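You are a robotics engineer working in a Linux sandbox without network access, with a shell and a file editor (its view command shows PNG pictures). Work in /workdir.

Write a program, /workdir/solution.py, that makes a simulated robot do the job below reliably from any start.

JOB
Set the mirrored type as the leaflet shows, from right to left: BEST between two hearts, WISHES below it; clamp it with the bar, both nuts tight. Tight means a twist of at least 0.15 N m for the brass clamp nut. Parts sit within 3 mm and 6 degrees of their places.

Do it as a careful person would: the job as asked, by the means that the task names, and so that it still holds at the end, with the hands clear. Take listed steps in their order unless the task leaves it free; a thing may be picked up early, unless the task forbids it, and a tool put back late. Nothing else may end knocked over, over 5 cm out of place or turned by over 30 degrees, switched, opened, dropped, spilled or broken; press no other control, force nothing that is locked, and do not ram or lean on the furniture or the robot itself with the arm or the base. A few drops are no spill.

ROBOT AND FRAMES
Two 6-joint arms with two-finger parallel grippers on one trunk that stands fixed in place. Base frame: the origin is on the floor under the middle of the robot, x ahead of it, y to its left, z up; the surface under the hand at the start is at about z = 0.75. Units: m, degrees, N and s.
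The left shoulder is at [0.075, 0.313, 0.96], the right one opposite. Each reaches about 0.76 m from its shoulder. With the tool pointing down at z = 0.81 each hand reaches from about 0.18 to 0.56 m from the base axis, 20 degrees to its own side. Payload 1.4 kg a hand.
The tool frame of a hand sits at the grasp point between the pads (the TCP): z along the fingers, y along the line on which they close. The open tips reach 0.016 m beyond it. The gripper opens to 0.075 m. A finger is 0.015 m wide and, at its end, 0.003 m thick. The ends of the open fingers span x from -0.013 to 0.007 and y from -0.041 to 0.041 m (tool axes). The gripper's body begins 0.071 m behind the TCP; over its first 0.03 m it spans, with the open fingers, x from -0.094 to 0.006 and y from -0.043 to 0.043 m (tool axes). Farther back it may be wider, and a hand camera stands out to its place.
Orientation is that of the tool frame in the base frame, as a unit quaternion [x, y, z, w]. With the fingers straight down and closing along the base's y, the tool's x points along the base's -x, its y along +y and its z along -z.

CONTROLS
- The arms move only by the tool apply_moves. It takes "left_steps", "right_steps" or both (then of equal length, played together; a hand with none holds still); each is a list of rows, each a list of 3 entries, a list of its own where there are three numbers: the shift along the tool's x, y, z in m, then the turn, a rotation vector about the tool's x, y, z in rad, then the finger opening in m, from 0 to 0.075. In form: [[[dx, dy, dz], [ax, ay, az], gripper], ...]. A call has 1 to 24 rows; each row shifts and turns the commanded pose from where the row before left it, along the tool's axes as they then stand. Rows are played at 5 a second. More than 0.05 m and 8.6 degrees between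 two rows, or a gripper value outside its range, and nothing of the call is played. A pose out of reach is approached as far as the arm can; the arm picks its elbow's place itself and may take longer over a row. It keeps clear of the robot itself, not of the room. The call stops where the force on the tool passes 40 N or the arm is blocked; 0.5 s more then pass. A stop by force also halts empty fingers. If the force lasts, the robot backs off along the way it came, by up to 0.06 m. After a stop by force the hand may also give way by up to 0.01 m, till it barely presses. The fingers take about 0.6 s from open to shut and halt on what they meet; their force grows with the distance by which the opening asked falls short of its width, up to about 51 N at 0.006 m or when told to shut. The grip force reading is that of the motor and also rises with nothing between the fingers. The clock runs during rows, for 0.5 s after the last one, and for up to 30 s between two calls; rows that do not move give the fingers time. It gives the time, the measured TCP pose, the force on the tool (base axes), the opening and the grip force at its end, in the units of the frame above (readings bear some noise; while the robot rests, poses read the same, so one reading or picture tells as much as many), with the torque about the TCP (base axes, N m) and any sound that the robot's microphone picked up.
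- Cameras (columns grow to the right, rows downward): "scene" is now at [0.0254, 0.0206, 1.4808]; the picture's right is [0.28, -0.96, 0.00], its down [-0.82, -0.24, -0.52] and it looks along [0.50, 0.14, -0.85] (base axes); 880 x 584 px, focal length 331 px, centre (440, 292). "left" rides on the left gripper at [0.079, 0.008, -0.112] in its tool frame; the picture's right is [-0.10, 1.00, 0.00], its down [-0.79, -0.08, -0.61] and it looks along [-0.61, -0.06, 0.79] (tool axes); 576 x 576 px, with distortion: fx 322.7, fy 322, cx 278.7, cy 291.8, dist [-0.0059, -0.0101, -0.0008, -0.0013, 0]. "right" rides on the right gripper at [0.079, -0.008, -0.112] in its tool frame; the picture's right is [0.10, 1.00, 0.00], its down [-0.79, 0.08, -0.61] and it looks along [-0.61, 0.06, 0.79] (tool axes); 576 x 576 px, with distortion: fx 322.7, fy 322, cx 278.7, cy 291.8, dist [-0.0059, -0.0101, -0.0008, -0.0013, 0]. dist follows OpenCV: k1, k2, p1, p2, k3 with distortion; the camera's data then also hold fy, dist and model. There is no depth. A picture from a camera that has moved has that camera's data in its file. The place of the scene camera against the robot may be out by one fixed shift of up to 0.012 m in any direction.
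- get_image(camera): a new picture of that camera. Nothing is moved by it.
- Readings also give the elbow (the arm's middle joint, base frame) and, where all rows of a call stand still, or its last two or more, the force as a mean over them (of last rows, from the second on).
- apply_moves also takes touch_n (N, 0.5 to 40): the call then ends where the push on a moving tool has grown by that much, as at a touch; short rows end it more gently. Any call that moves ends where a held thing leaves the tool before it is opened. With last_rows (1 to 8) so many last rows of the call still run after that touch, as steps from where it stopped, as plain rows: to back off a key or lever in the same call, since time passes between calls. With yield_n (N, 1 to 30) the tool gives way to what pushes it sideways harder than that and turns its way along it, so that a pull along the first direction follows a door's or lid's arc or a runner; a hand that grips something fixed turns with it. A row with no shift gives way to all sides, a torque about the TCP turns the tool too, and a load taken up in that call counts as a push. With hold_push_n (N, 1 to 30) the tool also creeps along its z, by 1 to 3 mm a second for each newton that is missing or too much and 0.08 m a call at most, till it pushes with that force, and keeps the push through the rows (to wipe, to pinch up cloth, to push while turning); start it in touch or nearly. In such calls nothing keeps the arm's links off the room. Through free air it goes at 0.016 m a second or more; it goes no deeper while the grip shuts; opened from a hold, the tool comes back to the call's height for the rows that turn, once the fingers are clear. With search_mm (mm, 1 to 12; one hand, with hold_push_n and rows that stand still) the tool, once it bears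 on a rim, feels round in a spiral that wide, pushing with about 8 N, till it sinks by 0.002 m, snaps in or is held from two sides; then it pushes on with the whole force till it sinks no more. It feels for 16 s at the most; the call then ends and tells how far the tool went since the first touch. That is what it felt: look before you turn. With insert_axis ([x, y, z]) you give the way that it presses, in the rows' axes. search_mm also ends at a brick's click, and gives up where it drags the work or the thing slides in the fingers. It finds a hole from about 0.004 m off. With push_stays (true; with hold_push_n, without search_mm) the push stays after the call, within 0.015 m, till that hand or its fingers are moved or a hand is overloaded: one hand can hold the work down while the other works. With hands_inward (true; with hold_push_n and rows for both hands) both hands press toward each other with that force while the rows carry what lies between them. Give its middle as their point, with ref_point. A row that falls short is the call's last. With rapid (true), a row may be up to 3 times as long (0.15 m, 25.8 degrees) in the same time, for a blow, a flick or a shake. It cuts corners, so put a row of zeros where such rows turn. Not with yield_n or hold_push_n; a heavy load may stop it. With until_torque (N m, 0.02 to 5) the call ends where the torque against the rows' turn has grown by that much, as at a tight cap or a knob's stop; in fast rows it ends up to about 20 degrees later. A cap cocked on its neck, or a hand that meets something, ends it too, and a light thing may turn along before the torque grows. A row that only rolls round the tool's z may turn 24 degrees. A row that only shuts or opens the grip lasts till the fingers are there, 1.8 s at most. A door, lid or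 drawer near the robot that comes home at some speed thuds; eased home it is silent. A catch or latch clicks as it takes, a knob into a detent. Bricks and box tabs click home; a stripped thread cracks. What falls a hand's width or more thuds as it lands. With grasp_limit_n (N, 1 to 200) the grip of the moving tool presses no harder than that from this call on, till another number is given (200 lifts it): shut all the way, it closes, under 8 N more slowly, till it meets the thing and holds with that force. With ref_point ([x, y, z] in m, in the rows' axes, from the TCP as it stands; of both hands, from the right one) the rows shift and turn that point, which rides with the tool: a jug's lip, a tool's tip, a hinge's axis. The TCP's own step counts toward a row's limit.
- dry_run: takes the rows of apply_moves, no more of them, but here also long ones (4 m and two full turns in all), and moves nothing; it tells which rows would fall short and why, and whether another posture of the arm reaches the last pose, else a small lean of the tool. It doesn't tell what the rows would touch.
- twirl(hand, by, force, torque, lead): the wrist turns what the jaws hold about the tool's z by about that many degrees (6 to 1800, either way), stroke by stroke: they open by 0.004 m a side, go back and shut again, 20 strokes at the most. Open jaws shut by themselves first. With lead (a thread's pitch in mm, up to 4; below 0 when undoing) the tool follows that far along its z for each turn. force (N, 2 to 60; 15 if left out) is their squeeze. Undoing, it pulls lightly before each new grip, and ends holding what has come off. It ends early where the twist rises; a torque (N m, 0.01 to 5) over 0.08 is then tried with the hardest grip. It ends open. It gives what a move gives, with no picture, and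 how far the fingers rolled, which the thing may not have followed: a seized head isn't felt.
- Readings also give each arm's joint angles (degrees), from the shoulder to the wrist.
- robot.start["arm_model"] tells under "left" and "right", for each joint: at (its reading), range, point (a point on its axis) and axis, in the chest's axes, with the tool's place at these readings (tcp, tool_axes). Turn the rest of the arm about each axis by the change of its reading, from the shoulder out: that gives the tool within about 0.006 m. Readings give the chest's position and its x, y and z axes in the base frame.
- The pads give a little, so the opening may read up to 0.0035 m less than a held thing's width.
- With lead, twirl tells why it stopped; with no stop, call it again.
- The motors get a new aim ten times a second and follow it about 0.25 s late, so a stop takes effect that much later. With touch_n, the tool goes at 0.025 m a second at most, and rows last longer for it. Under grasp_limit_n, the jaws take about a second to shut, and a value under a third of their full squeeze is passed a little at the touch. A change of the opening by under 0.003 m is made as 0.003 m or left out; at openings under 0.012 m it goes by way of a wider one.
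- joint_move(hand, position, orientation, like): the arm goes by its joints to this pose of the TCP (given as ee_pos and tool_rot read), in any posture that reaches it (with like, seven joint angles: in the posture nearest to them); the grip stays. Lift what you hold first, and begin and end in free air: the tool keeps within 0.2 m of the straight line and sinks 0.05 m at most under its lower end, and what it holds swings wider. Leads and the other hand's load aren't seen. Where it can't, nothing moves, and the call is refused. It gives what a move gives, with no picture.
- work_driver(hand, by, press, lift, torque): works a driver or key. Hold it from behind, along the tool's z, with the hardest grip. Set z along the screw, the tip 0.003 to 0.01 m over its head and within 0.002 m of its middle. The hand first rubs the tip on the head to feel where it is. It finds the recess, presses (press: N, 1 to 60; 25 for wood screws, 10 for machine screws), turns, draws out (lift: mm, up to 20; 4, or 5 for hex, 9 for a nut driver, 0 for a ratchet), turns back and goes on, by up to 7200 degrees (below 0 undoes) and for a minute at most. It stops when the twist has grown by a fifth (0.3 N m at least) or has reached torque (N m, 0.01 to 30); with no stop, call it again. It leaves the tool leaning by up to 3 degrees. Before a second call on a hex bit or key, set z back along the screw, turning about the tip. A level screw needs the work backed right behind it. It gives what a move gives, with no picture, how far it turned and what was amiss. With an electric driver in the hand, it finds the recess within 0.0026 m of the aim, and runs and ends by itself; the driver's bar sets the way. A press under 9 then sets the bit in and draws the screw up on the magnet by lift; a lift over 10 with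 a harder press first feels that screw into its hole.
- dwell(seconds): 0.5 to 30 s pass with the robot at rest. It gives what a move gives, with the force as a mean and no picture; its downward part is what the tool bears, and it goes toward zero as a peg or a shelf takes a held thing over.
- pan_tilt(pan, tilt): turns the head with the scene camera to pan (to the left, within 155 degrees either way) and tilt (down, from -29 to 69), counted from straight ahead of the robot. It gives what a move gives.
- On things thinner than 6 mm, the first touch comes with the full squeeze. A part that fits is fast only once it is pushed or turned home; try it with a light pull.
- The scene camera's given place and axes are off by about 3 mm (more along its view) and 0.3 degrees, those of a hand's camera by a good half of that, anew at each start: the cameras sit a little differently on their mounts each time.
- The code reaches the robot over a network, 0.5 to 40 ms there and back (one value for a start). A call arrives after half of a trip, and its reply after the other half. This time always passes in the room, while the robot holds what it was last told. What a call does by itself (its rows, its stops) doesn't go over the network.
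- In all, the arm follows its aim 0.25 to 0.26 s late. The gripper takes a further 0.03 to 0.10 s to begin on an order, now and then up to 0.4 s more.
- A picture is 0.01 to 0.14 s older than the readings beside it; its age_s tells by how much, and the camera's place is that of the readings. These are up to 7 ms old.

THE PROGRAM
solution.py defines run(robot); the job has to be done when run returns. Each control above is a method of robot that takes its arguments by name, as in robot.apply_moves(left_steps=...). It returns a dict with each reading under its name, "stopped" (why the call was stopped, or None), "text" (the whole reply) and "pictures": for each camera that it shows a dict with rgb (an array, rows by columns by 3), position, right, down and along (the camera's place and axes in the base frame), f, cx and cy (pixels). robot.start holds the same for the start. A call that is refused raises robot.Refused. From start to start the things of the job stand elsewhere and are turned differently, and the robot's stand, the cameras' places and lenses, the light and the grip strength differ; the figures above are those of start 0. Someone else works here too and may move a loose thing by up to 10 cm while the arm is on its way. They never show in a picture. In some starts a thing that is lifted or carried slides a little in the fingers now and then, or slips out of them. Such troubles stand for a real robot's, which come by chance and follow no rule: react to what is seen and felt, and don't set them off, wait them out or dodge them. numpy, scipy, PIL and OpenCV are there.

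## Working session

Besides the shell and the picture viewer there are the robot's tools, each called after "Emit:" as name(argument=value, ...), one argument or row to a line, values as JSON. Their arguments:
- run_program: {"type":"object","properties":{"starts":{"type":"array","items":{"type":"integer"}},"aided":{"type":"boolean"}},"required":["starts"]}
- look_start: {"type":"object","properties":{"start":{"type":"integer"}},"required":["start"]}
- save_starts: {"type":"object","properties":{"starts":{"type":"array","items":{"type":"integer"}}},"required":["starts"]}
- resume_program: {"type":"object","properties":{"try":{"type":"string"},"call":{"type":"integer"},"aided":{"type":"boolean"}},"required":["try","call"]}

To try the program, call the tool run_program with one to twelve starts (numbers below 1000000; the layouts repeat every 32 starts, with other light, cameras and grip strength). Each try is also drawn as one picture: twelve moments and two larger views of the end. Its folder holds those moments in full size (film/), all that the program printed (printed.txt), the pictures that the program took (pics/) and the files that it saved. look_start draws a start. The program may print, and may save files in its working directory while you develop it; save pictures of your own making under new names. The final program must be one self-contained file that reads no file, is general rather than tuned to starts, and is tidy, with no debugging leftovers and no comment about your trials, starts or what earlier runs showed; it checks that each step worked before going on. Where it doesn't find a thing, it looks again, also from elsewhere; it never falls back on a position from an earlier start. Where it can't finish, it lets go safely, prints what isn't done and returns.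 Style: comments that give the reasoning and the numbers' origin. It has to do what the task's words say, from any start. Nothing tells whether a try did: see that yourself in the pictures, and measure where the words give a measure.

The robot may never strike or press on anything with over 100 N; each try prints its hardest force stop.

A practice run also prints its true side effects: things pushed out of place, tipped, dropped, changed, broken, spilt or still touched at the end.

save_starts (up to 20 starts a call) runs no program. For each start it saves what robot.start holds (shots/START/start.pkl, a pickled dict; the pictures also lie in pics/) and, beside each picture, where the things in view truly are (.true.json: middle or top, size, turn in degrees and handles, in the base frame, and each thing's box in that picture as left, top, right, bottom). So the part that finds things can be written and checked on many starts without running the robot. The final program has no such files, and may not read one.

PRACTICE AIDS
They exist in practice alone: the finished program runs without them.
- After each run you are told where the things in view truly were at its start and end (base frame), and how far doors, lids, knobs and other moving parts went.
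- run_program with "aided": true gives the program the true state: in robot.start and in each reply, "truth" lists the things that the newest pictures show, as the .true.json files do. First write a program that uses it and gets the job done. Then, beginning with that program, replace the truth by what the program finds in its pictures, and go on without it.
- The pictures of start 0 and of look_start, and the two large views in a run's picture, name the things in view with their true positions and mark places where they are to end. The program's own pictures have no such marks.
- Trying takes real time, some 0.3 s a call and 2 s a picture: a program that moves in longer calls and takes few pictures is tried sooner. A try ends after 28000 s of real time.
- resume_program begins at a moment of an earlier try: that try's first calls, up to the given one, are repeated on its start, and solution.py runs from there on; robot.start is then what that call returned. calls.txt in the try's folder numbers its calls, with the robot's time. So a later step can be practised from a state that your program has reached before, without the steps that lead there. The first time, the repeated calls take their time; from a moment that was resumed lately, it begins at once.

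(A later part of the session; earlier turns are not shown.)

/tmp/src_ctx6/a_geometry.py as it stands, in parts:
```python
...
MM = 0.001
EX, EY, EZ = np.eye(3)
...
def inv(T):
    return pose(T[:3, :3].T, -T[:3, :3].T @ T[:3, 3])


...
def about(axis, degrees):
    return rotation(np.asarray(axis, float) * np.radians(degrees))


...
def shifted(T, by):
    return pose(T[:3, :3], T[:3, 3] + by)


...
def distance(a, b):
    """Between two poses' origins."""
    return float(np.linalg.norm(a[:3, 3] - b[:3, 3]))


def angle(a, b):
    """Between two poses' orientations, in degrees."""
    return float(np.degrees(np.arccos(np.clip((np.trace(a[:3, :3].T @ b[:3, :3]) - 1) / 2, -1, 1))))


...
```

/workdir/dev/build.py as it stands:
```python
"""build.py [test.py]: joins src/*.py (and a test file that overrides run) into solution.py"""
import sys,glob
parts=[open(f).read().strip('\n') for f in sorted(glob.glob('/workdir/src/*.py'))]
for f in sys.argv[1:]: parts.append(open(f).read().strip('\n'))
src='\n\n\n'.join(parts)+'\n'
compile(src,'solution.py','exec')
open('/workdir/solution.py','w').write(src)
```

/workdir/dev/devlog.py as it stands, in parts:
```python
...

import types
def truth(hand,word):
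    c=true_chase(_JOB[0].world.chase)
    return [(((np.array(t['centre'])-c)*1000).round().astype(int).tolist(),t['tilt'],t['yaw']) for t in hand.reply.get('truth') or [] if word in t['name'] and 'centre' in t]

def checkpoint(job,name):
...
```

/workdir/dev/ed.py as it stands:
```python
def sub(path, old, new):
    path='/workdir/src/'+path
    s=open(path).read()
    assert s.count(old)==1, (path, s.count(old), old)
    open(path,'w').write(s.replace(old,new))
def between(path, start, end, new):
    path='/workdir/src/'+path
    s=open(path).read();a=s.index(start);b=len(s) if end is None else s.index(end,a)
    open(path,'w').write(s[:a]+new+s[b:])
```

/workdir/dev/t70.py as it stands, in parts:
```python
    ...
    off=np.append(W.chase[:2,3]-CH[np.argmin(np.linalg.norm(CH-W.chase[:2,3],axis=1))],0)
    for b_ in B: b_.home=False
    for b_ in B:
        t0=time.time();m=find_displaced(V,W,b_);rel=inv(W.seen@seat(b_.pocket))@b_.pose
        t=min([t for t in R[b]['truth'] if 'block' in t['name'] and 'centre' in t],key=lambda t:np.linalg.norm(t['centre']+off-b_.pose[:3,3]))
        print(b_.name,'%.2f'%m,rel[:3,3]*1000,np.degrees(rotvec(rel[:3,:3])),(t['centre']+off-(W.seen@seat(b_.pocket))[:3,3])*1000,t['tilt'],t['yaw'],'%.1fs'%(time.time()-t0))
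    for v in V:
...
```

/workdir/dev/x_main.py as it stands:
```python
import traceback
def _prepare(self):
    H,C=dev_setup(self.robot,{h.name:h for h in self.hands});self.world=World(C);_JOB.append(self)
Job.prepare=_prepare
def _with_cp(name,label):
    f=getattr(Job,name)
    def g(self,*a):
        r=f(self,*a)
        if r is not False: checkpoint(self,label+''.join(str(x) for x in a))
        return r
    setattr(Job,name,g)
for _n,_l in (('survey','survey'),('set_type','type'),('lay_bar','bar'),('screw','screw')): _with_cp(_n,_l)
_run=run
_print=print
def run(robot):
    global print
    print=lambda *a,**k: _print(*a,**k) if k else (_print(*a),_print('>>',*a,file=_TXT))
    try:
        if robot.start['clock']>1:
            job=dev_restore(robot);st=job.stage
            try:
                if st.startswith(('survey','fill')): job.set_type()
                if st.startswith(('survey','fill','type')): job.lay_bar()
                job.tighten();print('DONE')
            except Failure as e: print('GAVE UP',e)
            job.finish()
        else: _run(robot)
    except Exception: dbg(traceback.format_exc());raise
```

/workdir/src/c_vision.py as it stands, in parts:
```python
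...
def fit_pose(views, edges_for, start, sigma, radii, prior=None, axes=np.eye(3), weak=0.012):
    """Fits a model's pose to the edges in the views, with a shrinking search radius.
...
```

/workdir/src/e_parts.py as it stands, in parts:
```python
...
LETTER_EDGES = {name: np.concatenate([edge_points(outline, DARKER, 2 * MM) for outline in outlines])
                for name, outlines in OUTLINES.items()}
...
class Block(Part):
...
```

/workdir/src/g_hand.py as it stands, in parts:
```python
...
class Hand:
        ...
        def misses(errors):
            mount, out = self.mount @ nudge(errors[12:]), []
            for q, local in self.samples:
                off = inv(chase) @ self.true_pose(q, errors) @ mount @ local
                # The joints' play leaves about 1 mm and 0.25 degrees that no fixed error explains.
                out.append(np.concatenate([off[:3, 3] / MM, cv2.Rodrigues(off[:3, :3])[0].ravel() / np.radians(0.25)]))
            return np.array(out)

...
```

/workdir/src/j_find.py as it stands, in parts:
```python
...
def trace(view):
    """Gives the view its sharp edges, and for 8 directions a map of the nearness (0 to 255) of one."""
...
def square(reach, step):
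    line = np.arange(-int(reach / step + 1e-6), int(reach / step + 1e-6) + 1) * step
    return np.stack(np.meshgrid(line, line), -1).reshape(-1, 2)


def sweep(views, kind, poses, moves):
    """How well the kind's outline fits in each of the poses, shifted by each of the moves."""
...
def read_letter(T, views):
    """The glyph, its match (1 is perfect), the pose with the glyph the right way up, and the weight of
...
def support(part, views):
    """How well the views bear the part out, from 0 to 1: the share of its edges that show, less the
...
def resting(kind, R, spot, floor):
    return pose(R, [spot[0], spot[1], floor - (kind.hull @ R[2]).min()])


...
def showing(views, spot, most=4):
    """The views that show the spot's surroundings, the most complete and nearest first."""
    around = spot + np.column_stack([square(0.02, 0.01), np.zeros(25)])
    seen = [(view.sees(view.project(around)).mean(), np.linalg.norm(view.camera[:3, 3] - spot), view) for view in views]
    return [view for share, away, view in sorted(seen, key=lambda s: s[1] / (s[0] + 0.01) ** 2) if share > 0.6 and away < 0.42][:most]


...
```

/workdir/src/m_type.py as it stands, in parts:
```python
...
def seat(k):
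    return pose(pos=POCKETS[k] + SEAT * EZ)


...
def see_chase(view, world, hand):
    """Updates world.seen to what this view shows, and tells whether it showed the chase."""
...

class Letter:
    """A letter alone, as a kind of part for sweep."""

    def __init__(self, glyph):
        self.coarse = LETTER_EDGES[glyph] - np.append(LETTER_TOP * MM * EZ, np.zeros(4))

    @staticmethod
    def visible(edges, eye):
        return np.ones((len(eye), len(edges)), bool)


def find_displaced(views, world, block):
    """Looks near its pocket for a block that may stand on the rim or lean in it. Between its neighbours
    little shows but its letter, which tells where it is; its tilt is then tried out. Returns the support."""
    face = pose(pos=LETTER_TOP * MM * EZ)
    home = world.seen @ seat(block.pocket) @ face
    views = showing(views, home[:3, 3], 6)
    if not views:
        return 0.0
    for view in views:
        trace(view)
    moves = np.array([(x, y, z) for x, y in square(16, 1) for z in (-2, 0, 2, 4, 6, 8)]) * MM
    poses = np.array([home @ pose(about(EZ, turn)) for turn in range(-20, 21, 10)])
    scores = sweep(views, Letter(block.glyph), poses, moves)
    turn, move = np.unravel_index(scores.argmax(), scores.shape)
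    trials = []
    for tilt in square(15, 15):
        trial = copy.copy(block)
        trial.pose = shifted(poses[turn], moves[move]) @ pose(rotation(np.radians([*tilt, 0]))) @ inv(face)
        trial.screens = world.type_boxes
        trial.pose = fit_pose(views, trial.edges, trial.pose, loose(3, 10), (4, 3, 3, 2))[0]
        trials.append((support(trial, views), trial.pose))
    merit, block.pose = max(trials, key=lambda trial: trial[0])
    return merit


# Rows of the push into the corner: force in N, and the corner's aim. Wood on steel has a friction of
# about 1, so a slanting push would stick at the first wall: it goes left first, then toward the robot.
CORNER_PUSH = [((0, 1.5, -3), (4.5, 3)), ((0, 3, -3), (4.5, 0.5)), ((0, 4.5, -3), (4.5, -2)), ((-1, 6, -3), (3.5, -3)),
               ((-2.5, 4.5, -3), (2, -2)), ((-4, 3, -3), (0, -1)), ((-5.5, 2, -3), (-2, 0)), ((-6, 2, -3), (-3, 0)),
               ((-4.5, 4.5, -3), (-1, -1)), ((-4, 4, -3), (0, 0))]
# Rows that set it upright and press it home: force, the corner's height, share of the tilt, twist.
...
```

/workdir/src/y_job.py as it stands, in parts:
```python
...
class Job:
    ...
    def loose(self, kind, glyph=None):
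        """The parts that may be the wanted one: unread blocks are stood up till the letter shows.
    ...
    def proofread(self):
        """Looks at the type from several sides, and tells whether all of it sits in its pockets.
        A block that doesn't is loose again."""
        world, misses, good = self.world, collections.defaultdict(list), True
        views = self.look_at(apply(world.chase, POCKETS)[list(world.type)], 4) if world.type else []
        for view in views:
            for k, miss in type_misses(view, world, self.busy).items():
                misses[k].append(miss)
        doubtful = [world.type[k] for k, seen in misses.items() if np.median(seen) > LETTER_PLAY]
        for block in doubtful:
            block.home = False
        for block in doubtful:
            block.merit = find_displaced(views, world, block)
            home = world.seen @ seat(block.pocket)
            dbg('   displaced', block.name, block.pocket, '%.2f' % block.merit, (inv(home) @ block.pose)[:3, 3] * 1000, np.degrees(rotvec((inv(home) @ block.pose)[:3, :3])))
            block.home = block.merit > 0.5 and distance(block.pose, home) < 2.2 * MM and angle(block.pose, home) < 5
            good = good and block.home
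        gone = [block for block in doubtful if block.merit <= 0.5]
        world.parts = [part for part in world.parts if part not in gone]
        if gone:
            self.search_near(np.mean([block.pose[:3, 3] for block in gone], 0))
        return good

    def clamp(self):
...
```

```bash
cd /workdir/dev && cat ed.py && python3 - <<'E'
from ed import *
between('m_type','class Letter:','# Rows of the push','''def find_displaced(views, world, block):
    """Looks near its pocket for a block that may stand on the rim, lean in it or sit in the next one.
    Between its neighbours only its upper half shows. Returns the support; the block is home if no
    other pose fits clearly better than its seat."""
    home = world.seen @ seat(block.pocket)
    views = showing(views, home[:3, 3], 6)
    if not views:
        return 0.0
    for view in views:
        trace(view)
    upper = copy.copy(block)
    upper.coarse = np.concatenate([Block.coarse[Block.coarse[:, 2] > 0], LETTER_EDGES[block.glyph][::2]])
    poses = np.array([resting(Block, home[:3, :3] @ about(EZ, turn) @ about(EX, roll) @ about(EY, pitch), home[:3, 3], home[2, 3] - 15 * MM)
                      for turn in (-20, -10, 0, 10, 20) for roll in range(-36, 37, 9) for pitch in range(-20, 21, 10)])
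    moves = np.array([(x, y, z) for x, y in square(27, 1.5) if abs(x) < 13 for z in (0, 3, 6)]) * MM
    scores = sweep(views, upper, poses, moves)
    trials = []
    for start, sigma in [(home, loose(0.7, 1))] + [(shifted(poses[k], moves[scores[k].argmax()]), loose(2, 6))
                                                   for k in np.argsort(-scores.max(1))[:8]]:
        trial = copy.copy(block)
        trial.pose, trial.screens = start, world.type_boxes
        trial.pose = fit_pose(views, trial.edges, start, sigma, (4, 3, 2))[0]
        trials.append((support(trial, views) + (0 if trials else 0.06), trial.pose))
    merit, T = max(trials, key=lambda trial: trial[0])
    block.home = merit > 0.5 and T is trials[0][1]
    block.pose = block.pose if block.home else T
    return merit


''')
sub('y_job','''        for block in doubtful:
            block.merit = find_displaced(views, world, block)
            home = world.seen @ seat(block.pocket)
''','''        for block in doubtful:
            block.merit = find_displaced(views, world, block)
            home = world.seen @ seat(block.pocket)
''')
sub('y_job','''            block.home = block.merit > 0.5 and distance(block.pose, home) < 2.2 * MM and angle(block.pose, home) < 5
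            good = good and block.home
''','')
sub('y_job','''        world, misses, good = self.world, collections.defaultdict(list), True''','''        world, misses = self.world, collections.defaultdict(list)''')
sub('y_job','''        return good
''','''        return all(block.home for block in doubtful)
''')
E
sed -i "s/print(b_.name,'%.2f'%m,/print(b_.name,b_.home,'%.2f'%m,/" t70.py; python3 t70.py
```

```text
def sub(path, old, new):
    path='/workdir/src/'+path
    s=open(path).read()
    assert s.count(old)==1, (path, s.count(old), old)
    open(path,'w').write(s.replace(old,new))
def between(path, start, end, new):
    path='/workdir/src/'+path
    s=open(path).read();a=s.index(start);b=len(s) if end is None else s.index(end,a)
    open(path,'w').write(s[:a]+new+s[b:])
W block False 0.46 [ 0.51 15.88  2.96] [21.77 -0.97  2.86] [ 1.26 19.42  2.36] 34 90.0 0.5s
I block False 0.46 [ 2.15 -7.82  1.19] [19.97  5.17 -1.78] [ 1.26 -4.58  2.34] 34 90.0 0.2s
S block False 0.78 [1.02 1.24 2.27] [1.65 0.61 0.06] [1.27 1.42 0.32] 0 -91.0 0.2s
B block False 0.33 [  2.43 -20.9    0.61] [-15.52 -10.79 -17.4 ] [  1.07 -21.5   -0.07] 0 -90.0 0.4s
heart block False 0.81 [ 3.26  2.66 -5.19] [ 0.09 -2.85  1.23] [ 1.19  2.5  -0.15] 0 -90.0 0.1sTraceback (most recent call last):
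  File "<stdin>", line 2, in <module>
  File "/workdir/dev/ed.py", line 8, in between
    s=open(path).read();a=s.index(start);b=len(s) if end is None else s.index(end,a)
      ~~~~^^^^^^
FileNotFoundError: [Errno 2] No such file or directory: '/workdir/src/m_type'
```

```bash
cd /workdir/dev && sed -i "s|path='/workdir/src/'+path$|path='/workdir/src/'+path+('' if path.endswith('.py') else '.py')|" ed.py && python3 - <<'E'
from ed import *
between('m_type','class Letter:','# Rows of the push','''def find_displaced(views, world, block):
    """Looks near its pocket for a block that may stand on the rim, lean in it or sit in the next one.
    Between its neighbours only its upper half shows. Returns the support; the block is home if no
    other pose fits clearly better than its seat."""
    home = world.seen @ seat(block.pocket)
    views = showing(views, home[:3, 3], 6)
    if not views:
        return 0.0
    for view in views:
        trace(view)
    upper = copy.copy(block)
    upper.coarse = np.concatenate([Block.coarse[Block.coarse[:, 2] > 0], LETTER_EDGES[block.glyph][::2]])
    poses = np.array([resting(Block, home[:3, :3] @ about(EZ, turn) @ about(EX, roll) @ about(EY, pitch), home[:3, 3], home[2, 3] - 15 * MM)
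                      for turn in (-20, -10, 0, 10, 20) for roll in range(-36, 37, 9) for pitch in range(-20, 21, 10)])
    moves = np.array([(x, y, z) for x, y in square(27, 1.5) if abs(x) < 13 for z in (0, 3, 6)]) * MM
    scores = sweep(views, upper, poses, moves)
    trials = []
    for start, sigma in [(home, loose(0.7, 1))] + [(shifted(poses[k], moves[scores[k].argmax()]), loose(2, 6))
                                                   for k in np.argsort(-scores.max(1))[:8]]:
        trial = copy.copy(block)
        trial.pose, trial.screens = start, world.type_boxes
        trial.pose = fit_pose(views, trial.edges, start, sigma, (4, 3, 2))[0]
        trials.append((support(trial, views) + (0 if trials else 0.06), trial.pose))
    merit, T = max(trials, key=lambda trial: trial[0])
    block.home = merit > 0.5 and T is trials[0][1]
    block.pose = block.pose if block.home else T
    return merit


''')
sub('y_job','''            block.home = block.merit > 0.5 and distance(block.pose, home) < 2.2 * MM and angle(block.pose, home) < 5
            good = good and block.home
''','')
sub('y_job','''        world, misses, good = self.world, collections.defaultdict(list), True''','''        world, misses = self.world, collections.defaultdict(list)''')
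sub('y_job','''        return good
''','''        return all(block.home for block in doubtful)
''')
E
python3 t70.py
```

```text
W block False 0.66 [ 1.66 -4.54  3.71] [35.06  1.35  0.4 ] [ 1.26 -4.58  2.36] 34 -90.0 0.9s
I block False 0.69 [ 1.55 -4.88  3.63] [33.86  1.39  0.03] [ 1.26 -4.58  2.34] 34 90.0 0.4s
S block False 0.77 [1.32 1.34 2.41] [ 1.53 -0.47  0.25] [1.27 1.42 0.32] 0 -91.0 0.4s
B block False 0.55 [  2.55 -21.61  -1.63] [-0.14 -2.69 -2.41] [  1.07 -21.5   -0.07] 0 -90.0 0.6s
heart block False 0.81 [ 3.19  2.51 -2.21] [ 0.78 -1.75  0.53] [ 1.19  2.5  -0.15] 0 -90.0 0.3s
```

View /tmp/a.png

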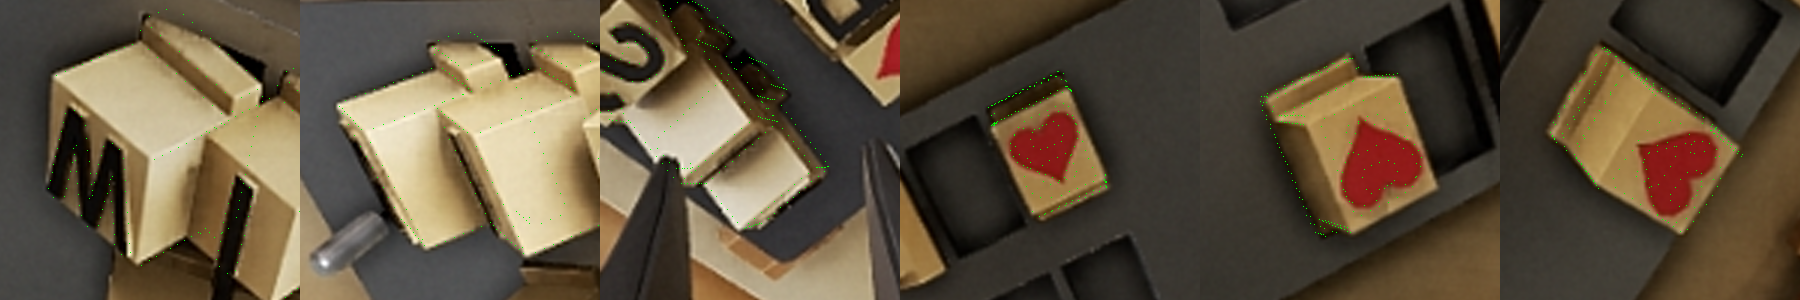

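```bash
cd /workdir/dev && python3 - <<'E'
from ed import *
sub('m_type','''        trials.append((support(trial, views) + (0 if trials else 0.06), trial.pose))
''','''        glyph, _, _, weight = read_letter(trial.pose, views)
        same = glyph == block.glyph or weight < 0.2
        trials.append((same * (support(trial, views) + (0 if trials else 0.06)), trial.pose))
''')
sub('y_job','''                misses[k].append(miss)
''','''                misses[k].append(miss)
            view.camera = inv(world.seen) @ view.camera
        for view in views:      # so that all show the chase at one place
            view.camera = world.seen @ view.camera
''')
s=open('t70.py').read()
s=s.replace("    for b_ in B: b_.home=False\n","""    import types
    for v in V: see_chase(v,W,types.SimpleNamespace(part=None));v.camera=inv(W.seen)@v.camera
    for v in V: v.camera=W.seen@v.camera
    for b_ in B: b_.home=False
""")
open('t70.py','w').write(s)
E
python3 t70.py; cat t56.py | head -40
```

```text
W block False 0.67 [ 0.24 -5.95  2.3 ] [34.33 -0.51  0.53] [ 1.05 -4.68  1.58] 34 -90.0 0.9s
I block False 0.71 [ 0.   -5.93  2.1 ] [33.47 -0.19  0.8 ] [ 0.9  -4.68  1.52] 34 90.0 0.4s
S block True 0.85 [ 0.76  1.27 -0.04] [-0.14  0.09  0.49] [ 0.74  1.32 -0.54] 0 -91.0 0.5s
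B block False 0.00 [ 0.18 -0.2  -0.09] [ 0.23 -0.15  0.14] [  0.75 -24.77   0.64] 0 -90.0 0.9s
heart block True 0.86 [ 1.83 -0.75  1.18] [-0.08  0.03  0.13] [ 0.78 -0.77  0.68] 0 -90.0 0.5s
from lib import *
import lib,types
from t35 import offline_hands
lib.dbg=print
for run in ['014_start'+a for a in sys.argv[1:]] or SURVEYS:
    R,C,TR=dataset(run);V=[mkview(r) for r in R];W=World(C);hands=offline_hands(run)
    W.parts.append(Bar(C@bar_between(np.array([.096,.12,0]),np.array([.096,-.12,0]))))
    sp=desk_grid(C,(-.23,.16),(-.39,.39));l=apply(inv(C),sp);sp=sp[~((l[:,0]>.11)&(l[:,1]>.15))]
    t0=time.time();f=discover(V,W,sp);out=[];t1=time.time()
    false=[(p.name,round(p.merit,2)) for p in f if min(np.linalg.norm(t['p']-p.pose[:3,3]) for t in TR)>.008]
    missed=[t['short'] for t in TR if min(np.linalg.norm(t['p']-p.pose[:3,3]) for p in f)>.008]
    for p in W.parts:
        if isinstance(p,Block) and p.glyph is None:
            t=min(TR,key=lambda t:np.linalg.norm(t['p']-p.pose[:3,3]));p.glyph=t['short'].upper() if len(t['short'])==1 else t['short']
    job=Job.__new__(Job);job.world=W;job.hands=hands
    def bring(parts,homing,direct):
        m=plan(hands,W,parts[0],homing(parts[0]),direct);out.append('fetch%s%.1f'%(parts[0].glyph,m.cost));
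        if m.stopover is not None: parts[0].pose=m.stopover
        else: parts[0].merit=0
    job.bring=bring
    while not job.fetch(): pass
    n=0
    for k in range(12):
        s=''
        for _ in range(5):
            c=[p for p in W.parts if p.glyph==TEXT[k] and not p.home];n+=len(c)
            if not c: s+='none';break
            m,p=min(((plan(hands,W,p,setting_costs(hands,W,p,k)),p) for p in c),key=lambda m:m[0].cost)
            if not np.isfinite(m.cost): s+='INF';W.parts.remove(p);break
            s+='%s%.1f'%(m.hand.name[0],m.cost)+('F' if abs(m.width-.0298)<1e-5 else '')
            if m.stopover is None: p.pose=C@seat(k);p.home=True;p.pocket=k;s+='(%d)'%np.degrees(np.arcsin(obliqueness(m.hand,C@cornered(k,INSIDE,0,(12,9))@m.grip)));break
            p.pose=m.stopover
        out.append(s)
    print(run,C[:2,3],len(f),'false',false,'missed',missed,'%.1fs %.2fs'%(t1-t0,(time.time()-t1)/n),' '.join(out),flush=True)
```

```bash
cd /workdir/dev
(python3 t56.py 0 1 2 3 4 5 > /tmp/a.txt &  python3 t56.py 6 7 8 10 13 14 > /tmp/b.txt; wait); cat /tmp/a.txt /tmp/b.txt | cut -c1-330; cd .. && python3 dev/build.py dev/devlog.py dev/x_main.py && python3 -c "import ast;ast.parse(open('solution.py').read())" && ls dev/cache | wc -l
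```

```text
014_start0 [0.45 0.04] 17 false [] missed [] 8.9s 0.30s r1.9(39) r2.4r1.3(39) l1.8(53) r1.6(49) l3.0l1.8(53) l3.4l1.8(11) l4.2r2.6r1.1(30) r1.1(55) r2.2r1.2(30) r2.3r1.3(39) l1.8(53) l4.5l3.1r1.6(49)
014_start1 [0.45 0.05] 17 false [] missed [] 8.3s 0.31s r2.2r1.1(29) r2.3r1.3(39) l2.9r1.3(39) l1.9(53) l1.9(53) l2.9l1.5(11) l2.5r1.1(29) r1.1(54) r2.1r1.1(29) r1.3(39) l5.3Fl2.8r1.4(39) r2.6r1.6(49)
014_start2 [0.46 0.04] 17 false [] missed [] 8.1s 0.30s l1.9(63) r2.3r1.3(39) l2.0(63) r2.6r1.6(48) l2.6l1.8(53) r2.5l1.5(12) l3.7l2.6r1.1(29) l2.1r1.1(54) r2.8r1.2(29) r2.9r1.3(39) l4.3r1.5(39) l3.5l1.8(53)
014_start3 [0.51 0.04] 17 false [] missed [] 9.0s 0.31s fetchT3.8 l2.7r1.7(49) r2.4(59) l2.5(73) l2.4(15) l3.1l1.6(11) r2.4l1.4(11) l2.5r1.3(39) r1.3(64) r1.6(49) r1.7(49) l2.7l1.9(54) r2.5l1.5(11)
014_start4 [0.51 0.04] 17 false [] missed [] 8.0s 0.26s r3.0r1.9(58) r3.8l2.3(73) l2.1(63) l2.1(15) l1.9(53) l3.5l1.4(12) l1.9(63) l3.2r1.6(48) r2.6r1.6(48) r2.6l1.8(53) l4.4r3.1l1.8(53) r2.6l1.5(12)
014_start5 [0.46 0.03] 17 false [] missed [] 7.4s 0.30s l1.9(63) r1.4(39) l1.9(53) r1.6(49) l2.6l1.8(12) r2.6l1.6(12) l3.8l2.6r1.1(29) r1.1(54) r2.1r1.1(29) r2.3r1.3(39) l1.9(53) l1.7(12)
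014_start6 [0.46 0.04] 17 false [] missed [] 9.6s 0.32s r1.3(39) r1.3(39) l1.8(53) r1.6(49) l2.6l1.8(12) l1.8(53) l2.5r1.1(29) r3.1r1.1(29) r1.2(29) r2.3r1.3(39) l2.6r1.6(49) l1.7(12)
014_start7 [0.45 0.05] 17 false [] missed [] 8.2s 0.34s l1.9(63) r1.1(30) l1.9(54) r1.5(40) l1.9(11) r2.5l1.5(11) l1.4(54) r2.2r1.1(55) r1.1(30) r1.3(30) l2.7r1.3(40) l3.8r1.6(50)
014_start8 [ 0.5  -0.01] 17 false [] missed [] 9.3s 0.29s l2.4r1.4(39) r1.6(49) l2.7r1.7(49) r2.2(49) l2.5(73) r3.0l2.0(12) l2.1r1.1(29) r1.1(54) l2.3r1.3(29) r1.3(39) l2.7r1.6(49) r2.8r1.6(49)
014_start10 [0.5  0.09] 17 false [] missed [] 8.5s 0.29s l2.2(11) r2.8l1.8(15) l2.7l1.5(11) r2.3l1.3(11) l2.4l1.2(11) r2.1l1.1(14) l2.7r1.5(49) r1.7(74) r2.7l1.7(11) r2.6l1.4(15) l2.7l1.2(11) l2.1(31)
014_start13 [0.46 0.04] 17 false [] missed [] 7.5s 0.29s r1.1(29) r1.3(39) l2.0(53) r1.6(49) l2.7r1.6(49) r3.1l1.6(11) l4.3l2.6r1.1(19) r1.1(54) r1.1(29) r1.3(39) l2.4r1.3(39) l3.5r1.6(49)
014_start14 [ 0.51 -0.02] 17 false [] missed [] 7.3s 0.28s l2.5r1.5(39) r2.6r1.6(49) l2.7r1.8(49) r3.3(49) l3.5l2.3(73) r3.0l2.1(63) l2.6r1.1(29) r2.8r1.1(54) r2.3r1.3(39) r1.3(39) l3.4r1.6(49) l3.2r1.6(49)
15
```

```bash
cd /workdir && ls runs | tail -3 && python3 dev/build.py dev/devlog.py dev/x_main.py && wc -l solution.py && grep -c "upper.coarse" solution.py
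```

```text
027_start3
027_start7
027_start9
2518 solution.py
1
```

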